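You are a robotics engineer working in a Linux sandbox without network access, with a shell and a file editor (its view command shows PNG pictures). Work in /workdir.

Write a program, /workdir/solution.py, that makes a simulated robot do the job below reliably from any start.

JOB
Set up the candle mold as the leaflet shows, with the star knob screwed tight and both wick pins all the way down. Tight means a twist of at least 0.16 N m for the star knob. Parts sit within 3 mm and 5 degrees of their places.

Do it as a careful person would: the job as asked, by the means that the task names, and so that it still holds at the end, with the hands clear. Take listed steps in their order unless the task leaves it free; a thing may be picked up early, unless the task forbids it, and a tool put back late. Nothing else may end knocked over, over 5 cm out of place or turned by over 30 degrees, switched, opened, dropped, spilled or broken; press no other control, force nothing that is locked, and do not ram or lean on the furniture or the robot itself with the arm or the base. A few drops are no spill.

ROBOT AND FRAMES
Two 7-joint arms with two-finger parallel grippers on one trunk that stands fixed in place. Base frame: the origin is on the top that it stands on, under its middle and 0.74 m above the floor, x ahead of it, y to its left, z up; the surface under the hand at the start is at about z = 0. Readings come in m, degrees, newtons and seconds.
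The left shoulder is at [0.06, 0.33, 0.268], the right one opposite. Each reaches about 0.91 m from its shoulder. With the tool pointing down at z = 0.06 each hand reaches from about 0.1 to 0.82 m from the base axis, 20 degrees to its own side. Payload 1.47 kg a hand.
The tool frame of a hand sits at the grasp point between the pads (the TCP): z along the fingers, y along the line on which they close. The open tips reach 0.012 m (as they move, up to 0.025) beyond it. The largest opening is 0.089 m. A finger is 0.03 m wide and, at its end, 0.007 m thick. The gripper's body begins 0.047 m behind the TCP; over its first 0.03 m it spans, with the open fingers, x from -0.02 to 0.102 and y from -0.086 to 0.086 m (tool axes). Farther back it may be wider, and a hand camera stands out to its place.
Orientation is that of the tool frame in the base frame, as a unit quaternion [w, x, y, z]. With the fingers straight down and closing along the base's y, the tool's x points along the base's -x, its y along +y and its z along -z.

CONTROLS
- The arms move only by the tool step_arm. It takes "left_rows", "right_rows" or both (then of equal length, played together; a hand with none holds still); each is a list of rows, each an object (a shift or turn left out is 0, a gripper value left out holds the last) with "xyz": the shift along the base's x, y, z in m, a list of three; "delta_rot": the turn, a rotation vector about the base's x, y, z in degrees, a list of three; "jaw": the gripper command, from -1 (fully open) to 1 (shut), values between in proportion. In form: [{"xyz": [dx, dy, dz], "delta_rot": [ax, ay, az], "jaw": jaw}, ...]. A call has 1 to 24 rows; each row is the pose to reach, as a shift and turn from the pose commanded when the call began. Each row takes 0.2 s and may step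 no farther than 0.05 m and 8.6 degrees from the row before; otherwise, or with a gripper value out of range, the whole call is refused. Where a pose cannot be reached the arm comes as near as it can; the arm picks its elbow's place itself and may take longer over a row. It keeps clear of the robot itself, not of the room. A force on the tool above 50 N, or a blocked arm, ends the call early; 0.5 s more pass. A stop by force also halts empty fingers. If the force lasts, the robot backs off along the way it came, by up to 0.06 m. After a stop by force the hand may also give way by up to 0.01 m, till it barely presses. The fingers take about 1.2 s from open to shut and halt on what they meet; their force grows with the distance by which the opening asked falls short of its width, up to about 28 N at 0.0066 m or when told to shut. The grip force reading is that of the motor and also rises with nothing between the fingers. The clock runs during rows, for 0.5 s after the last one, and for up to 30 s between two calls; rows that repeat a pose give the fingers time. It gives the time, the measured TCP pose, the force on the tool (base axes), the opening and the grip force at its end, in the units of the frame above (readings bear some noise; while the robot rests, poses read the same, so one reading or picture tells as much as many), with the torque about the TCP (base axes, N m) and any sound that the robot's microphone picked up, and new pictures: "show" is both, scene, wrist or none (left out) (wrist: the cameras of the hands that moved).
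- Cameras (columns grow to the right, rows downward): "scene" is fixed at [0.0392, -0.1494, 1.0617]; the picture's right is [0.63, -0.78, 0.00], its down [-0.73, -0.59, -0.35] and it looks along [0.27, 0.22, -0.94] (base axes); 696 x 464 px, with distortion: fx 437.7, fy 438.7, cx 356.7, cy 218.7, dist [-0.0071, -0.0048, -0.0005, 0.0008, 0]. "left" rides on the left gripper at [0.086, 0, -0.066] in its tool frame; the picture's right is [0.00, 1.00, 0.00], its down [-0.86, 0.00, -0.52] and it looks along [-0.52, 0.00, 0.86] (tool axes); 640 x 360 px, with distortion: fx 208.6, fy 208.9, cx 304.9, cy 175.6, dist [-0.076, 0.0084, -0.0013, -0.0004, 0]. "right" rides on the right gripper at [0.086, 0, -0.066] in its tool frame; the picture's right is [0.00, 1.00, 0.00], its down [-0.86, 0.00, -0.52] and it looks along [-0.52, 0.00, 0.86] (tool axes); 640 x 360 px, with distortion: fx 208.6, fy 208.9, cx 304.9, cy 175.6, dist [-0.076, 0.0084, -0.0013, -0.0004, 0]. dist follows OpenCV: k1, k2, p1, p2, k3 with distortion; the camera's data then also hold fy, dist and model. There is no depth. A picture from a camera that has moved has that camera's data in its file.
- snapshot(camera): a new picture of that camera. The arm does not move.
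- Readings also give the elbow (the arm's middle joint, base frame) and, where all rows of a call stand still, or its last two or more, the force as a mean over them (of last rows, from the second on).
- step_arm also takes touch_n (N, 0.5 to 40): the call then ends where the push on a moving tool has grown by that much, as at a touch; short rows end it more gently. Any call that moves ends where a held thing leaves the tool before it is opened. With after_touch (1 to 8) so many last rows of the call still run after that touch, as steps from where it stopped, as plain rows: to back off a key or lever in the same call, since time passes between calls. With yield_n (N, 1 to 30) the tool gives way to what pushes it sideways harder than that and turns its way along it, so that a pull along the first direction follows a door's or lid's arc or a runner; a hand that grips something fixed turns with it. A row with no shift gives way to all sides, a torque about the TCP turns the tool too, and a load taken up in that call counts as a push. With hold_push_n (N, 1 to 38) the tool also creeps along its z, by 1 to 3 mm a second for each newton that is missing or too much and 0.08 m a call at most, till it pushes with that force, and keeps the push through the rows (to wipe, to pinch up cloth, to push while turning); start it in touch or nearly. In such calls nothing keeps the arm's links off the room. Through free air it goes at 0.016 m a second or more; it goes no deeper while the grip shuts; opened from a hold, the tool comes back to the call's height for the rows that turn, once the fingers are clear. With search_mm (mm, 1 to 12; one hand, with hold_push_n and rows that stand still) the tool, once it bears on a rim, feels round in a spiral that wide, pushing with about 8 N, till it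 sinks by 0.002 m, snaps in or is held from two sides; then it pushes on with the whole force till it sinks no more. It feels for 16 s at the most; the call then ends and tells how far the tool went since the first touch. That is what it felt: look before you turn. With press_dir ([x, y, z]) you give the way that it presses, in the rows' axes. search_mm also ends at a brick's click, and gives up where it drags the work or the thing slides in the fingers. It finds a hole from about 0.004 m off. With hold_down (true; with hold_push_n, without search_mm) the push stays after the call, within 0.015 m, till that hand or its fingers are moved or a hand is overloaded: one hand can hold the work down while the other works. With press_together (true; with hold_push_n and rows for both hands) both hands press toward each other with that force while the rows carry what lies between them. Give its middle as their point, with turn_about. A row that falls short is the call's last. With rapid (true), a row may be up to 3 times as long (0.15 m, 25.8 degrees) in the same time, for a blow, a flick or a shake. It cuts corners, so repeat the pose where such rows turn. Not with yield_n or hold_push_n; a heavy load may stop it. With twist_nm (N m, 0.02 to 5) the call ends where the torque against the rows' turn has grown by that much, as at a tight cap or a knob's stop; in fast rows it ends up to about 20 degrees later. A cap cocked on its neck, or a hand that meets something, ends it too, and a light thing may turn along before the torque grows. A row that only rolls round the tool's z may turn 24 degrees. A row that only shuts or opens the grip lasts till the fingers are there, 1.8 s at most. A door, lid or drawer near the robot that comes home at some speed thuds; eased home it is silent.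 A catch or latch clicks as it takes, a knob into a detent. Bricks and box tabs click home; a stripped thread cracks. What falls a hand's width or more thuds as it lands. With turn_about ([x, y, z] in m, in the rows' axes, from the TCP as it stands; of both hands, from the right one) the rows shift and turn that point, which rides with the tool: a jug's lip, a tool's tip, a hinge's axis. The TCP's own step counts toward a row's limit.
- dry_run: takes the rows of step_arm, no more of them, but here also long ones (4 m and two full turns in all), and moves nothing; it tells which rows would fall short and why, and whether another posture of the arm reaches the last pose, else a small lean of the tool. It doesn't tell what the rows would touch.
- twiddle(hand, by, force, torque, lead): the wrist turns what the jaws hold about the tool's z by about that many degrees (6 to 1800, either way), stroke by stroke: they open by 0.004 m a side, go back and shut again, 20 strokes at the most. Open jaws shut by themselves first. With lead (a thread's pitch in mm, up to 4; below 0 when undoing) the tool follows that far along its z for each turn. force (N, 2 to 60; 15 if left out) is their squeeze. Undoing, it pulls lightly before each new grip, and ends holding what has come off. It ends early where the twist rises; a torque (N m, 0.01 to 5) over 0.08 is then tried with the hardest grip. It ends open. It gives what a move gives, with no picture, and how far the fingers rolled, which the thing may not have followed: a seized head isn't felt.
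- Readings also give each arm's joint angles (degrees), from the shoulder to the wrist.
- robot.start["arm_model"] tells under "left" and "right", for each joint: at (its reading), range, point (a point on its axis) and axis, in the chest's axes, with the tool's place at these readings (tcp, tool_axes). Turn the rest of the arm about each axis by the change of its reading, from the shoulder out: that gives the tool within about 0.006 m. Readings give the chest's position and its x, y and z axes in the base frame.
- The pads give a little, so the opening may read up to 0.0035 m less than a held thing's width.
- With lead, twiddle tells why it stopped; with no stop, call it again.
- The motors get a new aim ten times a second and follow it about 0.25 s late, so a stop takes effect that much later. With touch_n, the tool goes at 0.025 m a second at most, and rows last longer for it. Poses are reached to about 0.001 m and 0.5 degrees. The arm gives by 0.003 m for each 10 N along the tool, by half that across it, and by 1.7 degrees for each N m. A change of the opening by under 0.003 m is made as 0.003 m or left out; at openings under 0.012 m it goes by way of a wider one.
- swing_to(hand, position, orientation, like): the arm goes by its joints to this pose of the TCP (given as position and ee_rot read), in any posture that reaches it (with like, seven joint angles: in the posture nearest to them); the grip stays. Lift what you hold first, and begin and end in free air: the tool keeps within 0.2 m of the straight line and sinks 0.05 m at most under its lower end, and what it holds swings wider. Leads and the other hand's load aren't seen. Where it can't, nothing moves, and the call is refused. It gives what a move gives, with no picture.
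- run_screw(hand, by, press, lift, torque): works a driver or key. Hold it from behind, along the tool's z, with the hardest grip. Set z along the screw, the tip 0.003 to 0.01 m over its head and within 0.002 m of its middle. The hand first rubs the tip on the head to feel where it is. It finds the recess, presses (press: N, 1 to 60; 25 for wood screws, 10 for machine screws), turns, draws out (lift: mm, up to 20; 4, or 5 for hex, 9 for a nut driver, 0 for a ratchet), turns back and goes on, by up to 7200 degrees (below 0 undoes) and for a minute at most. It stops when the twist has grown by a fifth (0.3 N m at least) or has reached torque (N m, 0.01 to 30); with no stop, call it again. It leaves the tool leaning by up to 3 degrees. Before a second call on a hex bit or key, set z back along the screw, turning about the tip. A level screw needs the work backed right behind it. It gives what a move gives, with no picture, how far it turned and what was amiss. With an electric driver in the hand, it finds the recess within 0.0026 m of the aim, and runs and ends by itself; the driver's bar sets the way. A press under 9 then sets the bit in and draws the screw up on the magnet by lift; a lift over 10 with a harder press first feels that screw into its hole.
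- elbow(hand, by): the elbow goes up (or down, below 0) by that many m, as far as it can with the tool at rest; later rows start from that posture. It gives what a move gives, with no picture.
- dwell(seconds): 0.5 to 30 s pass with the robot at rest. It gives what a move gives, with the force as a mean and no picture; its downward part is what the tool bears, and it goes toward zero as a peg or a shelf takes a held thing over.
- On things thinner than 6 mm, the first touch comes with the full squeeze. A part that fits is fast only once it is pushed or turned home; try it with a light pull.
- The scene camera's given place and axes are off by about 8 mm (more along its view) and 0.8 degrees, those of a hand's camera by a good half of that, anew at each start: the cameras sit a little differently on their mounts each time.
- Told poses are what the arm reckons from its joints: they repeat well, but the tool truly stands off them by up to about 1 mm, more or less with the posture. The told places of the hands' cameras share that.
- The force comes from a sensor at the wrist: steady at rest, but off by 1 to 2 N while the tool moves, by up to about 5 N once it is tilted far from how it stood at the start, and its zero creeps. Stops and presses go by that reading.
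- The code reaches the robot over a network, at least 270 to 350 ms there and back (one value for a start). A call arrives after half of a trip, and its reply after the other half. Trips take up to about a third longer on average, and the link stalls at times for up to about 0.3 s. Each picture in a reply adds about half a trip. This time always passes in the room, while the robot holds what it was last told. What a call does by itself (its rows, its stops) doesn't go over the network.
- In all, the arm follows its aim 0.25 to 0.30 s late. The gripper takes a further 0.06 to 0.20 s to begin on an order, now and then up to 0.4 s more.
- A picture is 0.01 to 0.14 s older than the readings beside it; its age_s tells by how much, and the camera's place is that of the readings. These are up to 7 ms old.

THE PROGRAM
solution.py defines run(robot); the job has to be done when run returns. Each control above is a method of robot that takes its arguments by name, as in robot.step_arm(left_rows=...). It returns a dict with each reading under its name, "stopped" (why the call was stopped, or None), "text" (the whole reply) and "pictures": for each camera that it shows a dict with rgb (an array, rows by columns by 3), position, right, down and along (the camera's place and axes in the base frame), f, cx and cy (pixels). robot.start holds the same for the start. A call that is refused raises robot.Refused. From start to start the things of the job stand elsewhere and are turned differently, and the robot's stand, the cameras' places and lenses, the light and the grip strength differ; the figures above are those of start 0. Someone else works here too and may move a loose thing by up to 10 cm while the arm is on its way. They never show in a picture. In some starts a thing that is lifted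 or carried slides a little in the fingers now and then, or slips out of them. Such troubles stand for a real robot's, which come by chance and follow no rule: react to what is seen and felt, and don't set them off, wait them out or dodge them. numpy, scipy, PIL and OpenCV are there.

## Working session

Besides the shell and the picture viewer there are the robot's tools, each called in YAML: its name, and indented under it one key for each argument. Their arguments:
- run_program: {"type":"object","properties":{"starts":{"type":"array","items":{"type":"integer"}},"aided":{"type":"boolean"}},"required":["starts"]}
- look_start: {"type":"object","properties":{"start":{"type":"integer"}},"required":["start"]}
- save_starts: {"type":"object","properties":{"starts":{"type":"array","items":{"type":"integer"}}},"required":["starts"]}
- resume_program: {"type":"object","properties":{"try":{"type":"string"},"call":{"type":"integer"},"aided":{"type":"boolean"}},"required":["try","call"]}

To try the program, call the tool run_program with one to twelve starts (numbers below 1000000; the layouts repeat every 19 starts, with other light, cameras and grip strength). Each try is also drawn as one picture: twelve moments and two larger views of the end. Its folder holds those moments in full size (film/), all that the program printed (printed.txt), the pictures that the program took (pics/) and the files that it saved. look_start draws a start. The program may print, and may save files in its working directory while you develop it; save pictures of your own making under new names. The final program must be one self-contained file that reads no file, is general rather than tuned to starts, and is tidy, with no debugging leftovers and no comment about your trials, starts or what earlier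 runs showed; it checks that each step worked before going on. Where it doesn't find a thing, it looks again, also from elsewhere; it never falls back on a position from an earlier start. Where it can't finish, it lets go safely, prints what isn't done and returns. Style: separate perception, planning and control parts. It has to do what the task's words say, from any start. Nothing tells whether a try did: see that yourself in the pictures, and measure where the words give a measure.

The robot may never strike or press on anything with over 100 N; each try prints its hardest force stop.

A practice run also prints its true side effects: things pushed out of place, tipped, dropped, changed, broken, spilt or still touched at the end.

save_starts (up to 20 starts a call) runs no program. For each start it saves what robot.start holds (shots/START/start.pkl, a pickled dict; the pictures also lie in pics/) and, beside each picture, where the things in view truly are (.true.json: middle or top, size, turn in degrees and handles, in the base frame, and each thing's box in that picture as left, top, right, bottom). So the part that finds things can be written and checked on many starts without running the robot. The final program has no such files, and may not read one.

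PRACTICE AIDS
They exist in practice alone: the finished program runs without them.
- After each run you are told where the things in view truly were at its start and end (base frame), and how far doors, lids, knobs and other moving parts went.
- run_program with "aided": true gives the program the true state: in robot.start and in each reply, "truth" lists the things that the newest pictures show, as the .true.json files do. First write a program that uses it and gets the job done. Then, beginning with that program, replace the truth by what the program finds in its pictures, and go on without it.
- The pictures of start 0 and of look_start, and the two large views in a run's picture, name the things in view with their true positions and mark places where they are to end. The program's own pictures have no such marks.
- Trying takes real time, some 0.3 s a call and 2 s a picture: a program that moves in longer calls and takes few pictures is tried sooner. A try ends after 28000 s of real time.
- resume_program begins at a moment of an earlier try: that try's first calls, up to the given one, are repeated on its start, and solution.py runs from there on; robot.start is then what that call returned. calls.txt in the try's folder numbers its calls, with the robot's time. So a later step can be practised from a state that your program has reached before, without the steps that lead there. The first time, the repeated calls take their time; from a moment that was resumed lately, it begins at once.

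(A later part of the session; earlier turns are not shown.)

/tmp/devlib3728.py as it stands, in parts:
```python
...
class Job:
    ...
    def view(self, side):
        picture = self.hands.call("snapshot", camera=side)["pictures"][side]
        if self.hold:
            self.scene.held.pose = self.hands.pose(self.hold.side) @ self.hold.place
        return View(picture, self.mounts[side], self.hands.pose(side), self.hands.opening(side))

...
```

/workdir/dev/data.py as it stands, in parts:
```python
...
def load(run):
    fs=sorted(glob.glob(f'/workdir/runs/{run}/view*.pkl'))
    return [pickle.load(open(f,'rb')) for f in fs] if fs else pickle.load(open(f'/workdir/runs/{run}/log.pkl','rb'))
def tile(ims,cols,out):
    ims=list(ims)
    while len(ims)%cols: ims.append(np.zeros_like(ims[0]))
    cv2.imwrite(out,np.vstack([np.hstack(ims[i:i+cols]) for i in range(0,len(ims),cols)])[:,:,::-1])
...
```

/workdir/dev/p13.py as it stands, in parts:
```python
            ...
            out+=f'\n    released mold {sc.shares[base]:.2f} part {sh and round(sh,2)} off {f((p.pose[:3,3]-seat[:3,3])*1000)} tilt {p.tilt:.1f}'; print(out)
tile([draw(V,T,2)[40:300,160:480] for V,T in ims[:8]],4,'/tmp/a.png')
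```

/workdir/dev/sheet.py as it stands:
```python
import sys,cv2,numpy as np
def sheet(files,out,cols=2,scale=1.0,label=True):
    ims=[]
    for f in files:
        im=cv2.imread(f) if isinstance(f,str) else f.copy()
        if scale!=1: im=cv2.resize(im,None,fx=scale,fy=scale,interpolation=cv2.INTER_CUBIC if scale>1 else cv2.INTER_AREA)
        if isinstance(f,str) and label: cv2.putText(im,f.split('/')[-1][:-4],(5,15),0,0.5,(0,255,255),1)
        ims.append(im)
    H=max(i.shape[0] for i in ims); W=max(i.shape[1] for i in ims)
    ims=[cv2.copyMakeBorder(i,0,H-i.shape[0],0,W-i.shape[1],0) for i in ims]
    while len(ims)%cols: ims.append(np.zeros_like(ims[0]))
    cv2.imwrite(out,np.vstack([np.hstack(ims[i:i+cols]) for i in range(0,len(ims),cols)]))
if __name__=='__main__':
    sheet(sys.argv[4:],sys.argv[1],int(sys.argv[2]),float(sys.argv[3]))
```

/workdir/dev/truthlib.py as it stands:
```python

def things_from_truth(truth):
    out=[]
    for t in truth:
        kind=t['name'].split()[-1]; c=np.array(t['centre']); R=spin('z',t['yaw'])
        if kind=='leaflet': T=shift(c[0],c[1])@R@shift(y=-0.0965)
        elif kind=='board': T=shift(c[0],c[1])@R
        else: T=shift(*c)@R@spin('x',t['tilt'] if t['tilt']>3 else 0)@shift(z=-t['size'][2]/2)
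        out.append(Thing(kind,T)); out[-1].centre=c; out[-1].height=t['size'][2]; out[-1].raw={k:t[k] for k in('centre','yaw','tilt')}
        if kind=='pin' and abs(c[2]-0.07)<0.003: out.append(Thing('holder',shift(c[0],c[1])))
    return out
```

```bash
cd /workdir/runs && for s in 7 2 3; do echo "== $s"; grep -v "^>> \(look_at\|check_hold\)" 011_start$s/log.txt | sed 's/np.float64//g' | sed -n '/^<< survey/,$p' | cut -c1-190 | head -${N:-75} | grep -v swing | grep -v " view[0-9]*$" ; done
```

```text
== 7
<< survey [('leaflet', [426.0, 138.0, 0.0], 0), ('base', [251.0, 120.0, 1.0], 0), ('board', [260.0, 325.0, -0.0], 0), ('board', [261.0, -124.0, -0.0], 0), ('tube', [253.0, -173.0, 9.0], 0), 
>> take ('se:l10', (3.3))
<< look_at ('seal', ([0.5, 0.5, -3.2], 1.0, 0, -25.0), (0.95))
   c32 t105 step_ l 3x xyz=[-0.4, 0.0, -98.9] delta_rot=[-0.02, 0.03, 0.25] jaw=-0.53  -> [184.0, -167.9, 77.2] F[0.5, 0.1, 0.1] Tz0.01 op68.0 
<< look_at ('seal', ([-0.0, 0.1, -1.7], 0.1, 0, -24.9), (0.92))
   c34 t109 step_ l 6x xyz=[-7.1, -0.9, -42.0] delta_rot=[-0.11, 0.57, -0.3] {'touch_n': 5} -> [176.4, -168.4, 34.0] F[0.5, 0.1, 0.2] Tz0.02 op68.0 
   c35 t111 step_ l 1x jaw=1.0  -> [176.9, -168.4, 35.4] F[0.4, 0.1, 0.7] Tz0.01 op45.2 
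   c36 t113 step_ l 4x xyz=[-0.0, -0.4, 138.2] delta_rot=[0.2, -0.55, 0.12]  -> [176.5, -168.3, 172.2] F[0.2, 0.0, -0.4] Tz0.01 op45.2 
<< check_hold (([0.2, -0.0, -1.7], 0.7, 0, -26.9), [(0.39), (0.41), (0.37), (0.32)])
>> deliver 
<< check_hold (([0.2, -0.6, -1.3], 0.3, 0, -27.1), [(0.46), (0.43), (0.39), (0.37)])
<< look_at ('base', ([0.2, -0.2, 0.4], 0.0, 0, -0.3), (0.78))
   c40 t118 step_ l 4x xyz=[-0.9, -0.9, -125.3] delta_rot=[0.26, -0.19, 0.29]  -> [270.2, 79.4, 50.2] F[0.5, 0.0, -0.2] Tz0.02 op45.2 
>> insert 
<< check_hold (([0.6, -1.1, -1.8], 0.2, 0, -27.0), [(0.54), (0.51), (0.47), (0.42)])
<< look_at ('base', ([1.0, -0.7, 0.3], 0.1, 0, -0.3), (0.69))
   c42 t120 step_ l 1x xyz=[0.7, 0.1, -6.9] delta_rot=[0.06, 0.23, 0.17]  -> [271.0, 80.1, 43.8] F[0.6, 0.2, -0.3] Tz0.03 op45.2 
   c43 t121 step_ l 1x xyz=[-0.0, -0.7, -0.0]  -> [271.5, 79.5, 43.4] F[0.5, 0.3, -0.3] Tz0.02 op45.2 
   c44 t122 step_ l 1x xyz=[-0.5, -0.1, -0.0]  -> [270.4, 78.6, 43.5] F[0.6, 0.4, -0.3] Tz0.02 op45.2 
>> lower 
   c45 t124 step_ l 8x xyz=[0.0, 0.0, -8.0] {'touch_n': 3} -> [270.1, 79.2, 40.0] F[0.6, 0.8, 0.8] Tz0.02 op45.2 stopped in row 6 (left hand): the force on the tool changed by as much as was
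   c46 t125 step_ l 3x  {'hold_push_n': 5} -> [270.3, 79.1, 39.9] F[-0.9, 2.6, 5.8] Tz-0.01 op45.2 
<< lower 1.6
   c47 t127 step_ l 1x jaw=-0.53  -> [270.3, 79.0, 39.8] F[0.6, 0.3, 0.1] Tz0.02 op67.6 
   c48 t129 step_ l 2x xyz=[6.2, -3.1, 39.4]  -> [276.9, 76.1, 77.7] F[0.4, 0.3, 0.0] Tz0.02 op67.6 
report seal 0.79 [0.9, 0.1, -0.3] 0.8
   c50 t131 step_ l 3x xyz=[0.4, 1.8, 97.3] delta_rot=[-0.12, -0.05, -0.51]  -> [276.9, 78.5, 174.9] F[0.6, 0.4, 0.0] Tz0.02 op67.6 
>> take ('se:l0', (9.6))
!! take Trouble no free way was found for the left arm
>> take ('se:l10', (11.7))
!! take Trouble no free way was found for the left arm
>> take ('se:l40', (11.9))
<< look_at ('seal', ([-0.4, 1.1, -0.1], 0.0, 0, -29.8), (0.94))
   c54 t147 step_ l 3x xyz=[0.5, -0.0, -106.1] delta_rot=[0.03, -0.11, -0.06] jaw=-0.53  -> [208.6, 249.0, 69.6] F[1.2, -0.3, -0.6] Tz0.12 op67.6 
<< look_at ('seal', ([-0.1, 0.4, -0.3], 0.2, 0, 28.9), (0.96))
   c56 t151 step_ l 7x xyz=[-3.2, 25.9, -30.9] delta_rot=[0.11, -0.21, -0.12] {'touch_n': 5} -> [205.0, 275.3, 38.1] F[1.1, -0.2, -0.7] Tz0.11 op67.6 
   c57 t153 step_ l 1x jaw=1.0  -> [205.4, 274.5, 38.5] F[0.7, -0.5, 0.0] Tz0.1 op45.2 
   c58 t155 step_ l 4x xyz=[0.0, 0.4, 136.3] delta_rot=[-0.24, 0.29, 0.0]  -> [205.2, 275.8, 174.8] F[1.2, -0.1, -0.9] Tz0.11 op45.2 
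<< check_hold (([-0.3, -0.0, -3.1], 0.4, 1, 4.0), [(0.32), (0.52), (0.47), (0.4)])
>> deliver 
!! deliver Trouble no free way was found for the left arm
>> deliver 
!! deliver Trouble no free way was found for the left arm
>> deliver 
!! deliver Trouble no free way was found for the left arm
>> deliver 
!! deliver Trouble no free way was found for the left arm
>> deliver 
!! deliver Trouble no free way was found for the left arm
>> deliver 
!! deliver Trouble no free way was found for the left arm
>> deliver 
!! deliver Trouble no free way was found for the left arm
>> deliver 
!! deliver Trouble no free way was found for the left arm
>> set_down 
== 2
<< survey [('leaflet', [528.0, 132.0, 0.0], 0), ('base', [494.0, -43.0, 1.0], 0), ('board', [724.0, -39.0, -0.0], 0), ('board', [276.0, -40.0, -0.0], 0), ('tube', [779.0, -113.0, 9.0], 0), (
>> take ('se:l0', (2.7))
<< look_at ('seal', ([1.0, -0.0, -0.2], 0.0, 0, 1.2), (0.77))
   c32 t95 step_ l 3x xyz=[-1.4, -0.9, -100.9] delta_rot=[-0.11, 0.05, 0.03] jaw=-0.53  -> [317.4, -96.2, 75.6] F[0.0, 0.0, 0.0] Tz0.0 op68.0 
!! look_at Moved things at the seal are not as they were
!! take Moved things at the seal are not as they were
   c34 t98 step_ l 3x xyz=[0.7, 1.2, 99.4] delta_rot=[0.17, -0.19, -0.08]  -> [317.7, -94.8, 172.6] F[0.0, -0.2, -0.1] Tz0.0 op68.0 
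>> search 
>> take ('se:l0', (2.6))
<< look_at ('seal', ([0.2, 0.2, -1.3], 0.5, 0, -0.6), (0.82))
   c38 t112 step_ l 3x xyz=[0.3, 0.1, -100.8] delta_rot=[-0.04, 0.19, -0.12] jaw=-0.53  -> [317.7, -93.9, 74.2] F[0.0, 0.0, -0.3] Tz0.01 op68.0 
!! look_at Moved things at the seal are not as they were
!! take Moved things at the seal are not as they were
   c40 t114 step_ l 3x xyz=[0.1, -0.5, 100.8] delta_rot=[-0.01, -0.33, -0.12]  -> [317.8, -94.5, 174.9] F[-0.4, -0.2, -0.6] Tz0.0 op68.0 
>> take ('se:l10', (3.2))
<< look_at ('seal', ([1.3, 1.7, -0.0], 0.0, 0, 26.4), (0.92))
   c43 t120 step_ l 3x xyz=[-0.7, -0.9, -99.4] delta_rot=[0.18, 0.08, -0.09] jaw=-0.53  -> [696.7, 34.8, 75.3] F[-0.4, -0.2, -0.5] Tz0.02 op68.0 
<< look_at ('seal', ([-0.4, 0.6, -1.6], 0.4, 0, 26.9), (0.87))
   c45 t124 step_ l 6x xyz=[3.0, -5.4, -40.0] delta_rot=[-0.0, 0.06, -0.06] {'touch_n': 5} -> [699.5, 29.4, 35.9] F[-0.1, -0.3, -0.1] Tz0.01 op68.0 
   c46 t126 step_ l 1x jaw=1.0  -> [699.7, 29.5, 37.0] F[0.5, -0.7, 1.7] Tz-0.01 op45.2 
   c47 t128 step_ l 4x xyz=[-0.0, -0.1, 136.5] delta_rot=[-0.31, 0.01, -0.0]  -> [699.9, 29.5, 173.0] F[0.2, -0.3, -0.1] Tz0.0 op45.2 
<< check_hold (([0.8, 1.4, -2.5], 0.2, 0, 13.9), [(0.25), (0.46), (0.41), (0.35)])
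>> deliver 
<< check_hold (([0.4, 1.4, -2.1], 0.2, 0, 14.5), [(0.45), (0.41), (0.37), (0.36)])
<< look_at ('base', ([1.2, 1.1, 0.4], 0.0, 0, 0.2), (0.72))
   c52 t135 step_ l 4x xyz=[0.5, 0.3, -123.5] delta_rot=[-0.13, -0.06, 0.12]  -> [540.0, -36.5, 52.5] F[0.0, -0.3, -0.7] Tz0.0 op45.2 
>> insert 
<< check_hold (([0.6, 1.1, -2.7], 0.2, 0, 14.5), [(0.51), (0.45), (0.42), (0.39)])
<< look_at ('base', ([0.7, 1.1, 0.1], 0.1, 0, 0.2), (0.7))
   c54 t136 step_ l 1x xyz=[-1.1, -0.4, -7.2] delta_rot=[0.13, 0.09, -0.28]  -> [538.7, -37.1, 45.2] F[-0.1, -0.9, -0.6] Tz-0.02 op45.2 
>> lower 
   c55 t139 step_ l 8x xyz=[0.0, 0.0, -8.0] {'touch_n': 3} -> [538.5, -36.8, 40.6] F[-0.4, -0.2, 0.4] Tz0.01 op45.2 stopped in row 8 (left hand): the force on the tool changed by as much as 
   c56 t140 step_ l 3x  {'hold_push_n': 5} -> [538.6, -36.9, 40.4] F[-2.0, 0.8, 5.2] Tz0.02 op45.2 
<< lower 0.1
   c57 t142 step_ l 1x jaw=-0.53  -> [538.6, -36.9, 40.4] F[0.3, -0.3, -0.4] Tz-0.01 op68.0 
   c58 t144 step_ l 2x xyz=[4.9, 4.6, 39.4]  -> [543.2, -32.2, 76.0] F[-0.2, -0.5, -0.5] Tz0.0 op68.0 
report seal 0.83 [1.5, -0.1, -0.5] 1.0
   c60 t146 step_ l 3x xyz=[0.7, 0.5, 99.0] delta_rot=[-0.23, 0.05, 0.24]  -> [543.1, -31.6, 174.7] F[-0.5, -0.2, -0.5] Tz0.01 op68.0 
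== 3
<< survey [('leaflet', [520.0, 132.0, 0.0], 0), ('base', [480.0, -43.0, 1.0], 0), ('board', [683.0, -39.0, -0.0], 0), ('board', [225.0, -41.0, -0.0], 0), ('tube', [181.0, -36.0, 9.0], 0), ('
>> take ('se:r0', (2.1))
<< look_at ('seal', ([0.1, -0.6, 0.0], 0.0, 0, 1.3), (0.95))
   c30 t89 step_ r 3x xyz=[-0.3, 0.1, -100.6] delta_rot=[-0.17, -0.17, 0.22] jaw=-0.53  -> [661.4, -82.4, 74.7] F[-0.1, 0.4, -0.3] Tz0.0 op68.0 
<< look_at ('seal', ([0.4, 0.5, 1.2], 0.8, 0, 0.9), (0.96))
   c32 t92 step_ r 6x xyz=[1.3, -1.1, -38.9] delta_rot=[0.31, 0.93, -0.01] {'touch_n': 5} -> [662.2, -84.1, 35.3] F[0.0, 0.1, -0.5] Tz0.01 op68.0 
   c33 t95 step_ r 1x jaw=1.0  -> [662.4, -83.9, 36.3] F[-0.2, 0.0, 1.7] Tz0.03 op46.7 
   c34 t97 step_ r 5x xyz=[0.3, 0.4, 140.1] delta_rot=[-0.17, -0.53, -0.36]  -> [663.0, -83.2, 175.8] F[0.1, 0.0, -0.7] Tz0.01 op46.7 
<< check_hold (([0.3, 0.2, 0.9], 0.4, 0, 24.9), [(0.26), (0.52), (0.46), (0.44)])
>> deliver 
<< check_hold (([0.3, 0.3, -0.4], 0.1, 1, 25.0), [(0.61), (0.56), (0.49), (0.45)])
<< look_at ('base', ([0.7, -0.6, 0.2], 0.0, 0, -0.4), (0.82))
   c38 t101 step_ r 4x xyz=[0.3, -0.6, -125.4] delta_rot=[-0.15, -0.09, -0.35]  -> [526.4, -42.6, 50.0] F[0.2, 0.1, -0.8] Tz0.01 op46.7 
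>> insert 
<< check_hold (([1.5, 0.7, 1.0], 0.4, 1, 24.3), [(0.39), (0.35), (0.32), (0.34)])
<< look_at ('base', ([1.4, 0.3, 0.9], 0.2, 0, -0.2), (0.72))
   c40 t103 step_ r 1x xyz=[-0.0, 0.9, -7.1] delta_rot=[0.21, 0.21, 0.53]  -> [525.3, -41.7, 42.8] F[-0.3, 0.1, -1.1] Tz0.01 op46.7 
   c41 t104 step_ r 1x xyz=[1.2, -0.1, 0.0]  -> [526.4, -41.6, 42.3] F[0.1, -0.2, -0.8] Tz0.01 op46.7 
>> lower 
   c42 t106 step_ r 8x xyz=[0.0, 0.0, -8.0] {'touch_n': 3} -> [526.3, -41.8, 39.3] F[-0.4, -0.1, -0.3] Tz0.0 op46.7 stopped in row 5 (right hand): the force on the tool changed by as much as
   c43 t107 step_ r 3x  {'hold_push_n': 5} -> [526.0, -41.5, 38.4] F[-4.1, -1.0, 4.6] Tz0.0 op46.7 
<< lower 0.5
   c44 t109 step_ r 1x jaw=-0.53  -> [525.9, -41.6, 38.4] F[-0.1, 0.1, -0.4] Tz0.01 op68.5 
   c45 t111 step_ r 3x xyz=[0.2, -0.1, 40.0]  -> [527.3, -42.6, 75.6] F[-0.2, -0.1, -0.9] Tz0.01 op68.5 
report seal 0.93 [0.8, -0.1, -0.1] 0.5
   c47 t113 step_ r 3x xyz=[-2.1, 0.3, 99.4] delta_rot=[0.01, -0.39, -0.02]  -> [524.5, -41.9, 174.8] F[0.2, 0.0, -0.8] Tz0.01 op68.5 
>> take ('se:l0', (2.3))
<< look_at ('seal', ([0.0, 0.4, -0.1], 0.0, 0, -0.4), (0.86))
   c53 t131 step_ l 3x xyz=[-0.7, -0.9, -100.2] delta_rot=[-0.09, -0.21, -0.09] jaw=-0.53  -> [267.4, -95.8, 74.8] F[-0.1, -0.2, 0.3] Tz0.0 op68.0 
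!! look_at Moved things at the seal are not as they were
!! take Moved things at the seal are not as they were
   c55 t135 step_ l 3x xyz=[0.1, 0.6, 100.2]  -> [267.3, -95.3, 175.1] F[-0.4, -0.5, 0.2] Tz-0.01 op68.0 
```

```bash
cd /workdir/runs && ls -la --time-style=full-iso 011_start14/log.txt 011_start14/view001.pkl 011_start1/log.txt | cut -c30-; for s in 1; do echo "== $s"; grep -v "^>> \(look_at\|check_hold\)" 011_start$s/log.txt | sed 's/np.float64//g' | sed -n '/^>> take (.kn/,$p' | cut -c1-210 | head -95 | grep -v swing | grep -v " view[0-9]*$" ; done
```

```text
40 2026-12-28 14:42:08.578263952 +0000 011_start1/log.txt
07 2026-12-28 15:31:37.892443502 +0000 011_start14/log.txt
20 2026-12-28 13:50:39.117800161 +0000 011_start14/view001.pkl
== 1
>> take ('kn:l0', (0.8))
<< look_at ('knob', ([0.5, -0.5, -0.5], 0.0, 0, -0.1), (0.97))
   c149 t296 step_ l 3x xyz=[-0.4, 0.0, -90.6] delta_rot=[0.07, 0.25, 0.01] jaw=-0.12  -> [212.3, -1.1, 84.4] F[0.4, 0.5, 0.3] Tz-0.01 op50.3 
<< look_at ('knob', ([0.3, -1.0, -0.7], 0.0, 0, -0.3), (0.91))
   c151 t300 step_ l 6x xyz=[1.0, -2.9, -40.1] delta_rot=[-0.33, -0.02, 0.87] {'touch_n': 5} -> [213.6, -4.5, 44.5] F[0.2, 0.1, 0.6] Tz-0.01 op50.3 
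   c152 t302 step_ l 1x jaw=1.0  -> [213.6, -4.5, 44.6] F[0.2, 0.2, 0.8] Tz-0.01 op32.0 
   c153 t303 step_ l 4x xyz=[-0.3, 0.5, 135.9] delta_rot=[0.11, -0.4, -0.89]  -> [212.6, -3.4, 180.9] F[0.2, 0.1, 0.3] Tz-0.01 op32.0 
<< check_hold (([1.0, -0.9, -0.4], 0.7, 1, -0.2), [(0.47), (0.42), (0.38), (0.33)])
>> deliver 
<< check_hold (([1.6, 0.9, -0.4], 0.3, 0, 0.3), [(0.37), (0.36), (0.31), (0.27)])
<< look_at ('base', ([0.5, 1.4, 0.1], 0.0, 0, 0.0), (0.66))
   c157 t309 step_ l 1x xyz=[1.1, 1.6, -18.0] delta_rot=[-0.01, 0.31, 0.16]  -> [510.3, 47.0, 169.8] F[0.1, -0.1, 0.4] Tz-0.01 op32.0 
>> insert 
<< check_hold (([1.7, 0.8, -0.7], 0.3, 0, -0.1), [(0.47), (0.41), (0.38), (0.32)])
<< look_at ('base', ([0.5, 1.4, 0.1], 0.0, 0, 0.0), (0.71))
   c159 t311 step_ l 1x xyz=[-0.3, -0.3, -6.6] delta_rot=[0.01, -0.34, -0.4]  -> [510.3, 46.9, 163.6] F[-0.1, 0.1, 0.5] Tz-0.01 op32.0 
   c160 t312 step_ l 1x xyz=[-0.5, -0.2, -0.0]  -> [510.4, 46.8, 163.5] F[0.2, 0.1, 0.5] Tz-0.02 op32.0 
   c161 t313 step_ l 1x xyz=[-0.7, -0.1, -0.0]  -> [509.4, 46.3, 163.0] F[0.2, 0.1, 0.4] Tz-0.02 op32.0 
>> lower 
   c162 t315 step_ l 9x xyz=[0.0, 0.0, -8.0] {'touch_n': 3} -> [510.0, 47.0, 159.7] F[1.3, 0.2, 0.5] Tz0.0 op32.0 stopped in row 6 (left hand): the force on the tool changed by as much as was asked; the command
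   c163 t316 step_ l 3x  {'hold_push_n': 5} -> [509.9, 47.0, 159.7] F[-0.1, 2.5, 5.6] Tz-0.01 op32.0 
<< lower -0.5
>> thread_takes 
   c164 t321 step_ l 17x delta_rot=[1.21, -1.6, -199.99] {'hold_push_n': 4, 'twist_nm': 0.12} -> [509.2, 47.0, 158.6] F[-1.1, 2.1, 4.0] Tz0.0 op32.0 
   c165 t322 step_ l 1x xyz=[0.0, 0.0, 0.8]  -> [509.1, 47.0, 158.6] F[-1.7, 2.8, 4.6] Tz0.02 op32.0 
   c166 t323 step_ l 1x xyz=[0.0, 0.0, 0.8]  -> [509.1, 47.0, 158.6] F[-1.1, 2.3, 2.3] Tz-0.04 op32.0 
   c167 t324 step_ l 1x xyz=[0.0, 0.0, 0.8]  -> [509.1, 47.0, 158.6] F[-0.9, 2.1, -0.5] Tz-0.04 op32.0 
   c168 t325 step_ l 1x xyz=[0.0, 0.0, 0.8]  -> [509.1, 47.0, 158.6] F[-0.7, 2.1, -3.4] Tz-0.04 op32.0 
<< thread_takes True
>> tighten 
   c169 t385 twidd l  {'by': 1800, 'lead': 1.25, 'torque': 0.22} -> [510.2, 47.4, 157.1] F[0.1, -0.1, 0.3] Tz-0.02 op47.9 
   c170 t450 twidd l  {'by': 1800, 'lead': 1.25, 'torque': 0.22} -> [510.1, 45.8, 152.9] F[0.0, 0.0, 0.2] Tz-0.03 op47.9 
   c171 t487 twidd l  {'by': 1800, 'lead': 1.25, 'torque': 0.22} -> [509.0, 46.6, 152.3] F[0.0, 0.2, 0.2] Tz-0.02 op47.9 the twist at the wrist rose to the torque asked for
   c172 t489 step_ l 1x jaw=1.0  -> [509.0, 46.6, 152.4] F[1.2, -0.3, 0.2] Tz0.08 op32.0 
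   c173 t490 step_ l 24x delta_rot=[0.32, 0.1, -24.0] {'hold_push_n': 8, 'twist_nm': 0.22} -> [509.0, 46.6, 152.3] F[1.5, -1.2, 0.2] Tz-0.02 op32.0 stopped in row 3 (left hand): the torque grew by the amount as
   c174 t492 step_ l 1x jaw=-0.12  -> [509.0, 46.6, 152.3] F[0.2, 0.0, 0.1] Tz-0.02 op50.0 
   c175 t493 step_ l 1x jaw=1.0  -> [509.0, 46.6, 152.4] F[-1.8, 1.2, 1.7] Tz-0.04 op32.0 
   c176 t495 step_ l 24x delta_rot=[0.35, 0.16, -24.0] {'hold_push_n': 8, 'twist_nm': 0.22} -> [509.0, 46.6, 152.4] F[0.5, -0.6, 0.1] Tz-0.03 op32.0 stopped in row 3 (left hand): the torque grew by the amount a
   c177 t496 step_ l 1x jaw=-0.12  -> [509.0, 46.6, 152.3] F[0.0, 0.0, 0.3] Tz-0.03 op50.0 
   c178 t498 step_ l 1x jaw=1.0  -> [509.0, 46.6, 152.4] F[-1.2, 0.4, 0.7] Tz-0.07 op32.0 
   c179 t499 step_ l 24x delta_rot=[0.35, 0.16, -24.0] {'hold_push_n': 8, 'twist_nm': 0.22} -> [509.0, 46.6, 152.4] F[0.0, -0.2, 0.2] Tz-0.09 op32.0 stopped in row 3 (left hand): the torque grew by the amount a
   c180 t500 step_ l 1x jaw=-0.12  -> [509.0, 46.6, 152.4] F[0.1, 0.2, 0.2] Tz-0.02 op50.0 
<< tighten False
   c181 t501 step_ l 1x jaw=-0.12  -> [508.9, 46.6, 152.4] F[0.1, 0.2, 0.1] Tz-0.02 op50.0 
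   c182 t503 step_ l 2x xyz=[-0.6, -0.2, 40.0]  -> [508.1, 45.5, 192.3] F[0.0, 0.1, 0.1] Tz-0.03 op50.0 
report knob 0.73 [0.7, 0.2, -0.1] 0.2
   c184 t507 step_ l 17x xyz=[1.6, 0.7, 18.1] delta_rot=[-1.38, 0.64, 131.13]  -> [510.2, 47.1, 210.1] F[-0.1, 0.3, 0.3] Tz-0.02 op50.0 
>> take ('pi:l0', (1.2))
<< look_at ('pin', ([0.9, -0.2, -0.6], 0.8, 1, 0.8), (0.77))
   c187 t515 step_ l 1x xyz=[0.2, 0.4, -14.8] delta_rot=[0.11, 0.07, -0.09] jaw=0.28  -> [310.5, 32.2, 174.8] F[0.2, 0.2, 0.5] Tz-0.02 op32.0 
<< look_at ('pin', ([1.1, -0.4, -0.7], 0.8, 1, 2.1), (0.77))
   c189 t520 step_ l 7x xyz=[1.0, 0.7, -40.5] delta_rot=[0.07, -0.02, -0.1] {'touch_n': 5} -> [311.7, 33.4, 134.3] F[0.2, 0.1, 0.4] Tz-0.02 op32.0 
   c190 t521 step_ l 1x jaw=1.0  -> [311.5, 33.0, 134.9] F[0.1, 0.1, 0.5] Tz-0.02 op13.9 
   c191 t523 step_ l 5x xyz=[0.0, -0.1, 133.9] delta_rot=[0.11, 0.07, 0.07]  -> [311.3, 33.3, 268.1] F[0.3, 0.0, 0.2] Tz-0.02 op13.9 
<< check_hold (([0.6, -0.2, -0.9], 1.0, 1, 0.6), [(0.39), (0.47), (0.42), (0.37)])
>> deliver 
<< check_hold (([1.0, 0.3, -0.8], 0.5, 1, 0.2), [(0.43), (0.38), (0.33), (0.29)])
<< look_at ('base', ([1.4, 1.9, -0.0], 0.1, 0, 0.1), (0.63))
   c195 t528 step_ l 1x xyz=[0.9, -0.9, -18.5] delta_rot=[0.17, 0.49, -0.14]  -> [464.7, 46.9, 251.7] F[0.3, -0.1, -0.1] Tz-0.03 op13.9 
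>> insert 
<< check_hold (([-0.1, 0.8, -1.2], 0.2, 0, 0.2), [(0.42), (0.4), (0.33), (0.28)])
<< look_at ('base', ([0.4, 1.7, -0.1], 0.1, 0, 0.1), (0.66))
   c197 t529 step_ l 1x xyz=[0.1, -0.4, -7.0] delta_rot=[0.07, -0.2, -0.07]  -> [465.5, 46.5, 244.7] F[0.1, 0.0, 0.1] Tz-0.03 op13.9 
>> lower 
   c198 t532 step_ l 9x xyz=[0.0, 0.0, -8.0] {'touch_n': 3} -> [465.7, 46.6, 237.1] F[-0.2, 0.0, 0.3] Tz-0.03 op13.9 
   c199 t537 step_ l 21x xyz=[0.0, 0.0, -83.4] {'touch_n': 3} -> [465.4, 46.5, 152.9] F[0.2, -0.1, 0.2] Tz-0.02 op13.9 
   c200 t540 step_ l 10x xyz=[0.0, 0.0, -9.2] {'touch_n': 3} -> [465.6, 46.2, 147.2] F[-0.2, -0.1, 0.6] Tz-0.02 op13.9 stopped in row 9 (left hand): the force on the tool changed by as much as was asked; the co
   c201 t541 step_ l 3x  {'hold_push_n': 5} -> [465.6, 46.0, 146.9] F[-2.3, 1.3, 5.5] Tz-0.02 op13.9 
<< lower 1.2
   c202 t543 step_ l 1x jaw=0.28  -> [465.6, 46.1, 146.9] F[0.0, 0.1, 0.2] Tz-0.02 op31.6 
   c203 t544 step_ l 3x xyz=[0.3, -0.0, 40.0]  -> [465.8, 46.0, 183.8] F[0.1, 0.2, 0.1] Tz-0.03 op31.6 
report pin 0.92 [0.1, -0.3, -0.2] 0.2
   c205 t546 step_ l 1x xyz=[-1.4, 2.0, 19.8] delta_rot=[-0.04, -0.16, -0.02]  -> [464.4, 48.8, 203.5] F[0.0, 0.1, 0.4] Tz-0.03 op31.6 
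>> take ('pi:l0', (1.3))
```

```bash
cd /workdir/runs && grep -v "^>> \(look_at\|check_hold\|lower\)" 011_start14/log.txt | sed 's/np.float64//g; s/stopped in row/row/; s/(right hand).*//; s/delta_rot=/R/; s/step_ //' | sed -n '/^>> take (.pi/,$p' | cut -c1-170 | grep -v " view[0-9]*$" | head -62; echo ...; grep -n "^<< lower" 011_start14/log.txt | awk '{printf "%s ",$3}'; echo; sed -n '171,174p' 011_start1/calls.txt | cut -c1-600
```

```text
>> take ('pi:r0', (1.3))
   c196 t528 swing l   -> [199.3, 600.2, 399.6] F[0.2, -0.7, 0.4] Tz0.01 op50.0 
   c197 t532 swing r   -> [270.5, -81.1, 189.2] F[0.3, 0.0, 0.0] Tz-0.02 op38.5 
<< look_at ('pin', ([-0.0, 0.7, 0.0], 0.0, 1, 30.0), (0.86))
   c199 t534 r 1x xyz=[0.1, -0.4, -14.6] R[0.14, -0.03, -0.08] jaw=0.28  -> [270.3, -82.2, 175.0] F[0.1, 0.2, 0.2] Tz-0.02 op32.5 
<< look_at ('pin', ([0.1, 0.3, -0.0], 0.1, 1, 30.0), (0.83))
   c201 t539 r 6x xyz=[0.9, 1.4, -40.0] R[-0.24, 0.79, 0.1] {'touch_n': 5} -> [271.7, -80.1, 134.9] F[0.5, 0.3, 0.1] Tz-0.02 op32.5 
   c202 t540 r 1x jaw=1.0  -> [271.7, -80.2, 134.9] F[0.4, 0.3, 0.1] Tz-0.02 op13.6 
   c203 t542 r 5x xyz=[-0.5, -0.6, 134.5] R[0.07, -0.54, -0.08]  -> [270.6, -81.7, 269.8] F[0.2, 0.3, 0.0] Tz-0.02 op13.6 
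<< check_hold (([-0.1, -0.8, -0.4], 0.3, 1, 4.9), [(0.43), (0.53), (0.48), (0.42)])
>> deliver 
   c205 t546 swing r   -> [238.3, 161.6, 331.5] F[0.4, 0.2, 0.1] Tz-0.02 op13.6 
   c206 t547 swing r   -> [237.3, 161.4, 271.3] F[0.1, -0.3, 0.0] Tz-0.02 op13.6 
<< check_hold (([0.0, -0.1, 0.1], 0.3, 1, 4.0), [(0.47), (0.43), (0.38), (0.33)])
<< look_at ('base', ([-0.8, -0.2, 0.1], 0.0, 0, 0.2), (0.75))
   c208 t550 r 1x xyz=[0.1, 0.5, -18.2] R[-0.22, 0.24, 0.21]  -> [238.0, 162.4, 253.2] F[0.1, 0.1, -0.2] Tz-0.02 op13.6 
>> insert 
<< check_hold (([-0.4, 0.2, 0.0], 0.4, 1, 4.4), [(0.5), (0.45), (0.4), (0.35)])
<< look_at ('base', ([-0.6, 0.6, 0.0], 0.0, 0, 0.3), (0.77))
   c210 t552 r 1x xyz=[-0.1, 0.6, -7.2] R[0.27, -0.25, -0.12]  -> [237.8, 163.4, 245.8] F[0.1, 0.3, 0.2] Tz-0.01 op13.6 
   c211 t553 r 1x xyz=[-0.2, -0.7, 0.0]  -> [237.8, 163.4, 245.7] F[0.2, 0.1, 0.1] Tz-0.01 op13.6 
   c212 t554 r 1x xyz=[-0.2, -0.7, 0.0]  -> [236.5, 162.4, 246.5] F[0.2, 0.3, 0.4] Tz-0.02 op13.6 
   c213 t557 r 9x xyz=[0.0, 0.0, -8.0] {'touch_n': 3} -> [236.9, 162.1, 237.8] F[0.7, 0.3, 0.4] Tz-0.02 op13.6 
   c214 t562 r 21x xyz=[0.0, 0.0, -82.8] {'touch_n': 3} -> [237.5, 162.5, 155.3] F[0.4, -0.1, 0.4] Tz-0.01 op13.6 
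   c215 t565 r 11x xyz=[0.0, 0.0, -10.3] {'touch_n': 3} -> [237.4, 162.4, 147.0] F[0.1, -0.1, 0.8] Tz-0.01 op13.6 row 11 
   c216 t567 r 3x  {'hold_push_n': 5} -> [237.6, 162.7, 147.0] F[-0.5, -2.2, 5.5] Tz-0.01 op13.6 
<< lower 0.0
   c217 t569 r 1x jaw=0.28  -> [237.5, 162.7, 146.9] F[-0.1, -0.2, 0.2] Tz-0.02 op31.5 
   c218 t570 r 2x xyz=[-0.1, -0.3, 40.0]  -> [236.8, 161.3, 182.9] F[0.3, 0.1, -0.1] Tz-0.02 op31.5 
report pin 0.94 [0.4, 0.2, -0.1] 0.1
   c220 t571 r 1x xyz=[0.8, 0.6, 22.1] R[-0.01, 0.15, -0.24]  -> [237.5, 161.6, 205.3] F[0.2, -0.1, 0.1] Tz-0.03 op31.5 
>> take ('pi:r0', (1.2))
   c221 t575 swing r   -> [236.7, 161.3, 345.2] F[0.1, 0.2, -0.5] Tz-0.02 op31.5 
   c222 t577 swing r   -> [273.4, 282.5, 250.1] F[-0.1, 0.0, 0.0] Tz-0.02 op31.5 
   c223 t579 swing r   -> [274.2, 282.2, 190.0] F[0.7, 0.5, 0.7] Tz-0.03 op31.5 
<< look_at ('pin', ([0.1, -0.1, -0.2], 0.5, 1, 29.8), (0.85))
   c225 t581 r 1x xyz=[-0.4, 0.0, -15.3] R[0.16, 0.01, -0.14] jaw=0.28  -> [272.8, 282.6, 176.1] F[0.1, -0.1, 0.8] Tz-0.02 op31.5 
<< look_at ('pin', ([-1.6, -0.5, -0.0], 0.5, 1, -29.5), (0.77))
   c227 t585 r 6x xyz=[-0.8, -1.8, -41.1] R[-0.15, 0.02, 0.16] {'touch_n': 5} -> [272.3, 280.6, 133.3] F[0.3, 0.2, 0.3] Tz-0.02 op31.5 
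   c228 t587 r 1x jaw=1.0  -> [272.3, 280.6, 133.3] F[0.5, 0.2, 0.3] Tz-0.02 op14.0 
   c229 t589 r 5x xyz=[-0.3, 0.2, 135.9] R[-0.2, -0.02, -0.14]  -> [271.9, 281.1, 270.0] F[0.2, 0.3, 0.4] Tz-0.02 op14.0 
<< check_hold (([-0.6, -0.6, -1.2], 0.8, 2, 18.0), [(0.37), (0.42), (0.37), (0.3)])
>> deliver 
   c231 t592 swing r   -> [233.5, 42.8, 425.5] F[0.2, -0.2, 0.1] Tz-0.02 op14.0 
   c232 t594 swing r   -> [268.3, 77.6, 268.7] F[0.6, 0.1, 0.1] Tz-0.02 op14.0 
<< check_hold (([0.3, -1.4, -2.5], 0.1, 1, 23.2), [(0.4), (0.36), (0.32), (0.28)])
<< look_at ('base', ([-0.8, 0.4, -0.1], 0.0, 0, -0.0), (0.77))
   c234 t595 r 1x xyz=[0.3, -0.6, -17.8] R[-0.1, 0.06, -0.18]  -> [269.0, 77.4, 251.6] F[0.1, -0.4, 0.0] Tz-0.03 op14.0 
>> insert 
<< check_hold (([0.7, -0.9, -1.5], 0.2, 1, 23.2), [(0.42), (0.39), (0.34), (0.3)])
<< look_at ('base', ([-0.9, 0.6, 0.0], 0.0, 0, 0.0), (0.76))
   c236 t597 r 1x xyz=[-0.3, 0.2, -7.6] R[0.1, -0.12, -0.15]  -> [269.0, 77.4, 244.1] F[0.5, 0.0, 0.1] Tz-0.02 op14.0 
   c237 t598 r 1x xyz=[0.1, 0.6, -0.0]  -> [269.0, 78.3, 243.9] F[0.4, -0.1, 0.2] Tz-0.03 op14.0 
   c238 t600 r 9x xyz=[0.0, 0.0, -8.0] {'touch_n': 3} -> [269.2, 78.4, 236.8] F[0.4, -1.0, 2.1] Tz-0.02 op14.0 
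   c239 t605 r 21x xyz=[0.0, 0.0, -83.8] {'touch_n': 3} -> [269.4, 77.6, 160.4] F[0.6, -0.1, 0.1] Tz-0.02 op13.6 row 21 
   c240 t607 r 3x  {'hold_push_n': 5} -> [269.5, 77.7, 155.7] F[-0.2, -3.5, 2.2] Tz-0.02 op13.6 
   c241 t608 r 13x xyz=[0.0, 0.0, -12.7] {'touch_n': 3} -> [269.3, 77.5, 154.4] F[0.4, -0.6, -0.8] Tz-0.02 op13.6 row 3 
   c242 t610 r 3x  {'hold_push_n': 5} -> [269.6, 77.7, 154.0] F[-1.1, -5.6, 5.8] Tz-0.02 op13.6 
<< lower 9.0
   c243 t612 r 10x xyz=[-0.9, -0.1, 93.0] R[0.52, -0.12, 0.01]  -> [268.1, 78.2, 245.0] F[0.4, 0.2, 0.0] Tz-0.02 op13.6 
<< check_hold (([0.2, 0.4, -1.2], 0.2, 1, 25.0), [(0.5), (0.45), (0.4), (0.35)])
<< look_at ('base', ([-0.6, 0.4, 0.1], 0.0, 0, -0.2), (0.76))
...
0.2 -2.4 -0.8 1.1 1.1 -0.2 0.0 9.0 5.0 94.2 94.2 94.1 40.4 93.8 93.8 93.7 93.8 93.7 93.6 93.4 93.3 93.7 93.0 92.8 92.8 92.6 93.5 91.5 91.2 91.0 90.5 90.3 89.9 91.3 91.3 91.3 91.2 90.9 90.8 90.5 90.1 89.9 90.1 89.6 90.0 89.7 18.6 36.1 -1.2 
171 487.4 s twiddle
172 489.0 s step_arm
173 490.3 s step_arm
174 491.7 s step_arm
```

```bash
cd /workdir/runs && grep -v "^>> \(look_at\|check_hold\|lower\)" 011_start14/log.txt | sed 's/np.float64//g; s/stopped in row/row/; s/(right hand).*//; s/delta_rot=/R/; s/step_ //' | sed -n '/c243 /,$p' | cut -c1-150 | grep -v " view[0-9]*$" | head -44; echo ...; grep "^<< check_hold" 011_start14/log.txt | sed 's/np.float64//g' | tail -42 | cut -c15-60 | paste - - | cut -c1-120; python3 - <<'EOF'
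import pickle
v=pickle.load(open('/workdir/runs/011_start14/view050.pkl','rb')); print(v['state'].keys()); print(v['truth'][0])
EOF
grep -n "view[0-9]*$" 011_start14/log.txt | awk '{printf "%s:%s ",$2,$3}' | cut -c400-1100
```

```text
   c243 t612 r 10x xyz=[-0.9, -0.1, 93.0] R[0.52, -0.12, 0.01]  -> [268.1, 78.2, 245.0] F[0.4, 0.2, 0.0] Tz-0.02 op13.6 
<< check_hold (([0.2, 0.4, -1.2], 0.2, 1, 25.0), [(0.5), (0.45), (0.4), (0.35)])
<< look_at ('base', ([-0.6, 0.4, 0.1], 0.0, 0, -0.2), (0.76))
   c245 t614 r 1x xyz=[0.1, 0.1, -0.9] R[-0.23, 0.09, 0.33]  -> [268.1, 78.1, 243.5] F[0.5, 0.4, -0.1] Tz-0.02 op13.6 
   c246 t617 r 9x xyz=[0.0, 0.0, -8.0] {'touch_n': 3} -> [267.7, 78.1, 235.9] F[0.3, 0.0, 0.3] Tz-0.01 op13.6 
   c247 t622 r 21x xyz=[0.0, 0.0, -82.8] {'touch_n': 3} -> [268.6, 77.7, 163.3] F[0.4, -0.4, 0.5] Tz-0.02 op13.6 row 20 
   c248 t623 r 3x  {'hold_push_n': 5} -> [268.8, 77.4, 159.1] F[1.7, -2.6, 1.2] Tz-0.02 op13.6 
   c249 t626 r 17x xyz=[0.0, 0.0, -16.0] {'touch_n': 3} -> [269.0, 77.0, 150.1] F[0.4, -3.1, 1.7] Tz-0.01 op13.6 row 13 
   c250 t628 r 3x  {'hold_push_n': 5} -> [269.0, 77.0, 150.1] F[1.1, -4.6, 5.1] Tz-0.02 op13.6 
<< lower 5.0
   c251 t631 r 10x xyz=[-0.8, 1.3, 97.0] R[-0.01, 0.21, 0.17]  -> [266.8, 79.3, 244.9] F[0.2, -0.2, 0.2] Tz-0.02 op13.6 
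<< check_hold (([-0.2, 1.3, -2.3], 0.1, 3, 25.3), [(0.51), (0.47), (0.41), (0.37)])
<< look_at ('base', ([-0.2, 1.2, -0.0], 0.0, 0, -0.5), (0.76))
   c253 t632 r 1x xyz=[1.5, -3.7, -0.9] R[-0.11, 0.03, -0.31]  -> [269.4, 75.8, 243.8] F[0.3, 0.3, 0.1] Tz-0.02 op13.6 
   c254 t634 r 1x xyz=[-1.2, -0.4, 0.0]  -> [267.8, 75.2, 243.6] F[0.4, 0.5, 0.0] Tz-0.01 op13.6 
   c255 t634 r 1x xyz=[0.4, 0.2, 0.0]  -> [267.9, 75.3, 243.7] F[0.4, 0.5, 0.2] Tz-0.02 op13.6 
   c256 t637 r 9x xyz=[0.0, 0.0, -8.0] {'touch_n': 3} -> [268.2, 75.4, 239.2] F[0.4, 0.2, 0.4] Tz-0.02 op13.6 row 9 
   c257 t638 r 3x  {'hold_push_n': 5} -> [268.3, 75.9, 239.2] F[-0.2, -0.6, 5.0] Tz-0.03 op13.6 
<< lower 94.2
   c258 t640 r 1x xyz=[-0.0, -0.3, 7.8] R[-0.11, 0.03, -0.31]  -> [268.4, 74.1, 243.0] F[0.4, -0.1, 0.1] Tz-0.02 op13.6 
<< check_hold (([-0.3, -0.0, -3.4], 0.6, 3, 25.8), [(0.45), (0.46), (0.4), (0.37)])
<< look_at ('base', ([-0.1, 0.0, -0.2], 0.0, 0, -0.5), (0.75))
   c260 t641 r 1x xyz=[-1.7, 1.3, 1.0] R[0.07, -0.55, 0.23]  -> [266.1, 76.4, 244.9] F[0.4, 0.2, -0.1] Tz-0.03 op13.6 
   c261 t642 r 1x xyz=[0.2, -1.0, -0.0]  -> [266.2, 75.5, 244.5] F[0.5, 0.1, -0.1] Tz-0.02 op13.6 
   c262 t645 r 9x xyz=[0.0, 0.0, -8.0] {'touch_n': 3} -> [266.5, 76.1, 239.3] F[0.4, 0.1, 0.5] Tz-0.02 op13.6 row 9 
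   c263 t646 r 3x  {'hold_push_n': 5} -> [266.6, 76.6, 239.2] F[-0.2, -0.8, 5.1] Tz-0.02 op13.6 
<< lower 94.2
   c264 t647 r 1x xyz=[0.1, -1.2, 7.8] R[-0.04, 0.09, -0.19]  -> [266.6, 74.2, 242.9] F[0.6, 0.3, -0.2] Tz-0.02 op13.6 
<< check_hold (([-0.2, 1.2, -2.5], 0.1, 3, 25.6), [(0.44), (0.4), (0.35), (0.32)])
<< look_at ('base', ([0.3, 1.4, 0.0], 0.0, 0, -0.5), (0.75))
   c266 t649 r 1x xyz=[2.5, 3.0, 1.3] R[0.06, -0.11, 0.37]  -> [268.7, 77.0, 244.8] F[0.4, 0.0, 0.0] Tz-0.03 op13.6 
   c267 t650 r 1x xyz=[0.3, 0.3, -0.0]  -> [269.4, 77.6, 244.8] F[0.1, 0.0, 0.0] Tz-0.02 op13.6 
   c268 t653 r 9x xyz=[0.0, 0.0, -8.0] {'touch_n': 3} -> [269.4, 77.7, 239.3] F[0.4, -0.2, 0.4] Tz-0.02 op13.6 row 9 
   c269 t654 r 3x  {'hold_push_n': 5} -> [269.5, 78.2, 239.3] F[-0.3, -1.1, 4.9] Tz-0.02 op13.6 
<< lower 94.1
   c270 t656 r 1x xyz=[-0.4, -1.0, 7.9] R[0.06, -0.11, -0.3]  -> [269.0, 76.4, 243.6] F[0.4, 0.0, 0.2] Tz-0.03 op13.6 
<< check_hold (([-0.8, 1.2, -1.8], 0.2, 3, 26.0), [(0.42), (0.39), (0.36), (0.18)])
<< look_at ('base', ([-0.5, 1.7, -0.0], 0.0, 0, -0.6), (0.75))
   c272 t657 r 1x xyz=[-2.4, 3.2, 0.6] R[0.12, 0.18, 0.44]  -> [266.8, 79.9, 244.3] F[0.0, 0.3, -0.2] Tz-0.03 op13.6 
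   c273 t658 r 1x xyz=[-0.5, -0.4, -0.0]  -> [265.9, 79.6, 243.9] F[0.3, -0.1, 0.0] Tz-0.02 op13.6 
   c274 t661 r 9x xyz=[0.0, 0.0, -8.0] {'touch_n': 3} -> [265.8, 79.6, 237.2] F[0.6, 0.2, 0.9] Tz-0.02 op13.6 
   c275 t664 r 21x xyz=[0.0, 0.0, -84.0] {'touch_n': 3} -> [266.4, 78.7, 186.1] F[1.4, -0.8, -0.2] Tz-0.01 op13.6 row 14 
   c276 t666 r 3x  {'hold_push_n': 5} -> [266.7, 78.9, 185.6] F[1.0, -5.3, 5.9] Tz-0.03 op13.6 
<< lower 40.4
...
(([-0.3, -0.0, -3.4], 0.6, 3, 25.8), [(0.45), 	(([-0.2, 1.2, -2.5], 0.1, 3, 25.6), [(0.44), (
(([-0.8, 1.2, -1.8], 0.2, 3, 26.0), [(0.42), (	(([-0.3, 1.5, -1.8], 0.4, 3, 25.3), [(0.51), (
(([-1.1, 2.0, -1.6], 0.3, 4, 25.3), [(0.48), (	(([-0.9, 2.0, -2.2], 0.5, 4, 25.3), [(0.46), (
(([-0.9, 1.9, -2.3], 0.4, 5, 25.8), [(0.39), (	(([0.1, 2.8, -2.2], 0.4, 5, 25.6), [(0.45), (0
(([-0.8, 2.9, -1.7], 0.3, 6, 25.2), [(0.44), (	(([-0.7, 2.7, -2.4], 0.2, 5, 25.8), [(0.45), (
(([-0.9, 3.0, -2.4], 0.1, 5, 25.2), [(0.47), (	(([-1.2, 3.0, -2.6], 0.1, 6, 26.0), [(0.46), (
(([-1.6, 2.8, -3.0], 0.2, 6, 26.0), [(0.42), (	(([-1.1, 3.2, -2.5], 0.1, 6, 25.3), [(0.44), (
(([-1.2, 3.6, -1.5], 0.4, 7, 25.3), [(0.42), (	(([-0.5, 4.2, -3.4], 0.1, 7, 25.9), [(0.44), (
(([-1.4, 4.7, -2.6], 0.1, 8, 25.9), [(0.45), (	(([-1.7, 4.5, -4.2], 0.2, 9, 26.0), [(0.39), (
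(([-1.6, 4.7, -4.3], 0.4, 9, 25.9), [(0.33), (	(([-2.1, 5.7, -4.1], 0.2, 10, 26.0), [(0.34), 
(([-2.0, 6.4, -3.8], 0.2, 11, 26.0), [(0.37), 	(([-2.4, 7.4, -4.0], 0.2, 11, 25.0), [(0.36), 
(([-1.9, 7.2, -4.3], 0.2, 12, 25.2), [(0.34), 	(([-2.8, 7.6, -4.5], 0.2, 13, 25.0), [(0.33), 
(([-0.8, 2.1, -4.2], 7.6, 13, 25.2), [(0.28), 	(([-0.2, 2.6, -3.7], 0.4, 6, 25.8), [(0.57), (
(([-0.8, 2.8, -4.2], 0.1, 6, 25.8), [(0.54), (	(([-1.0, 2.8, -3.9], 0.1, 6, 26.3), [(0.52), (
(([-0.9, 3.2, -4.8], 0.1, 7, 25.8), [(0.54), (	(([-0.6, 3.1, -4.9], 0.1, 8, 26.3), [(0.47), (
(([-0.8, 4.5, -5.4], 0.1, 8, 26.3), [(0.45), (	(([-0.5, 3.6, -4.4], 0.1, 8, 25.8), [(0.51), (
(([-1.6, 4.1, -4.8], 0.1, 9, 26.3), [(0.47), (	(([-1.0, 4.7, -4.4], 0.4, 9, 26.3), [(0.46), (
(([-1.3, 5.0, -5.4], 0.1, 10, 25.8), [(0.42), 	(([-1.6, 5.2, -4.6], 0.2, 10, 25.3), [(0.42), 
(([-2.3, 5.8, -5.6], 0.3, 11, 25.5), [(0.42), 	(([-2.3, 5.5, -5.5], 0.2, 11, 25.9), [(0.42), 
(([0.1, -1.8, -7.2], 8.3, 11, 25.7), [(0.38), 	(([0.0, -0.5, -6.4], 0.3, 3, 26.3), [(0.59), (
(([0.1, -0.6, -5.6], 0.3, 2, 26.2), [(0.62), (	(([0.3, -0.3, -6.5], 0.2, 3, 26.2), [(0.59), (
dict_keys(['stopped', 'time_s', 'left_position', 'left_ee_rot', 'left_contact_force', 'left_ft_torque', 'left_opening', 'left_grasp_force', 'left_joint angles', 'left_elbow', 'right_position', 'right_ee_rot', 'right_contact_force', 'right_ft_torque', 'right_opening', 'right_grasp_force', 'right_joint angles', 'right_elbow', "left joints allow a turn about the tool's z of", 'chest position', 'chest axes'])
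{'name': 'mold base', 'centre': [0.254, 0.119, 0.062], 'size': [0.17, 0.076, 0.124], 'yaw': -70.0, 'tilt': 0, 'foot_top_z': [0.0, 0.124]}
37 c130:view38 c136:view39 c138:view40 c142:view41 c144:view42 c146:view43 c154:view44 c160:view45 c162:view46 c166:view47 c168:view48 c170:view49 c194:view50 c198:view51 c200:view52 c204:view53 c207:view54 c209:view55 c219:view56 c224:view57 c226:view58 c230:view59 c233:view60 c235:view61 c244:view62 c252:view63 c259:view64 c265:view65 c271:view66 c278:view67 c283:view68 c289:view69 c296:view70 c302:view71 c309:view72 c316:view73 c325:view74 c327:view75 c334:view76 c341:view77 c346:view78 c353:view79 c359:view80 c366:view81 c373:view82 c381:view83 c388:view84 c395:view85 c403:view86 c409:view87 c418:view88 c420:view89 c427:view90 c435:view91 c443:view92 c451:view93 c459:view94 c467:view95 c4
```

```bash
cd /workdir/dev && export OMP_NUM_THREADS=1 && cat > q1.py <<'EOF'
from data import *
import re
def pinviews(run):
    L=open(f'/workdir/runs/{run}/log.txt').read(); L=L[L.index(">> take ('pi"):]
    return [int(x) for x in re.findall(r'view(\d+)\n>> check_hold',L)]
ims=[]
for run,ids in (('011_start14',(59,60,61,63,70,80)),('011_start1',pinviews('011_start1')[:3]),('011_start11',pinviews('011_start11')[:3])):
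    for i in ids:
        v=pickle.load(open(f'/workdir/runs/{run}/view{i:03d}.pkl','rb')); im=v['pic']['rgb'][105:235,275:335]
        ims.append(cv2.resize(im,None,fx=4,fy=4,interpolation=cv2.INTER_CUBIC))
tile(ims,6,'/tmp/a.png')
EOF
python3 q1.py
```

```text
(no output)
```

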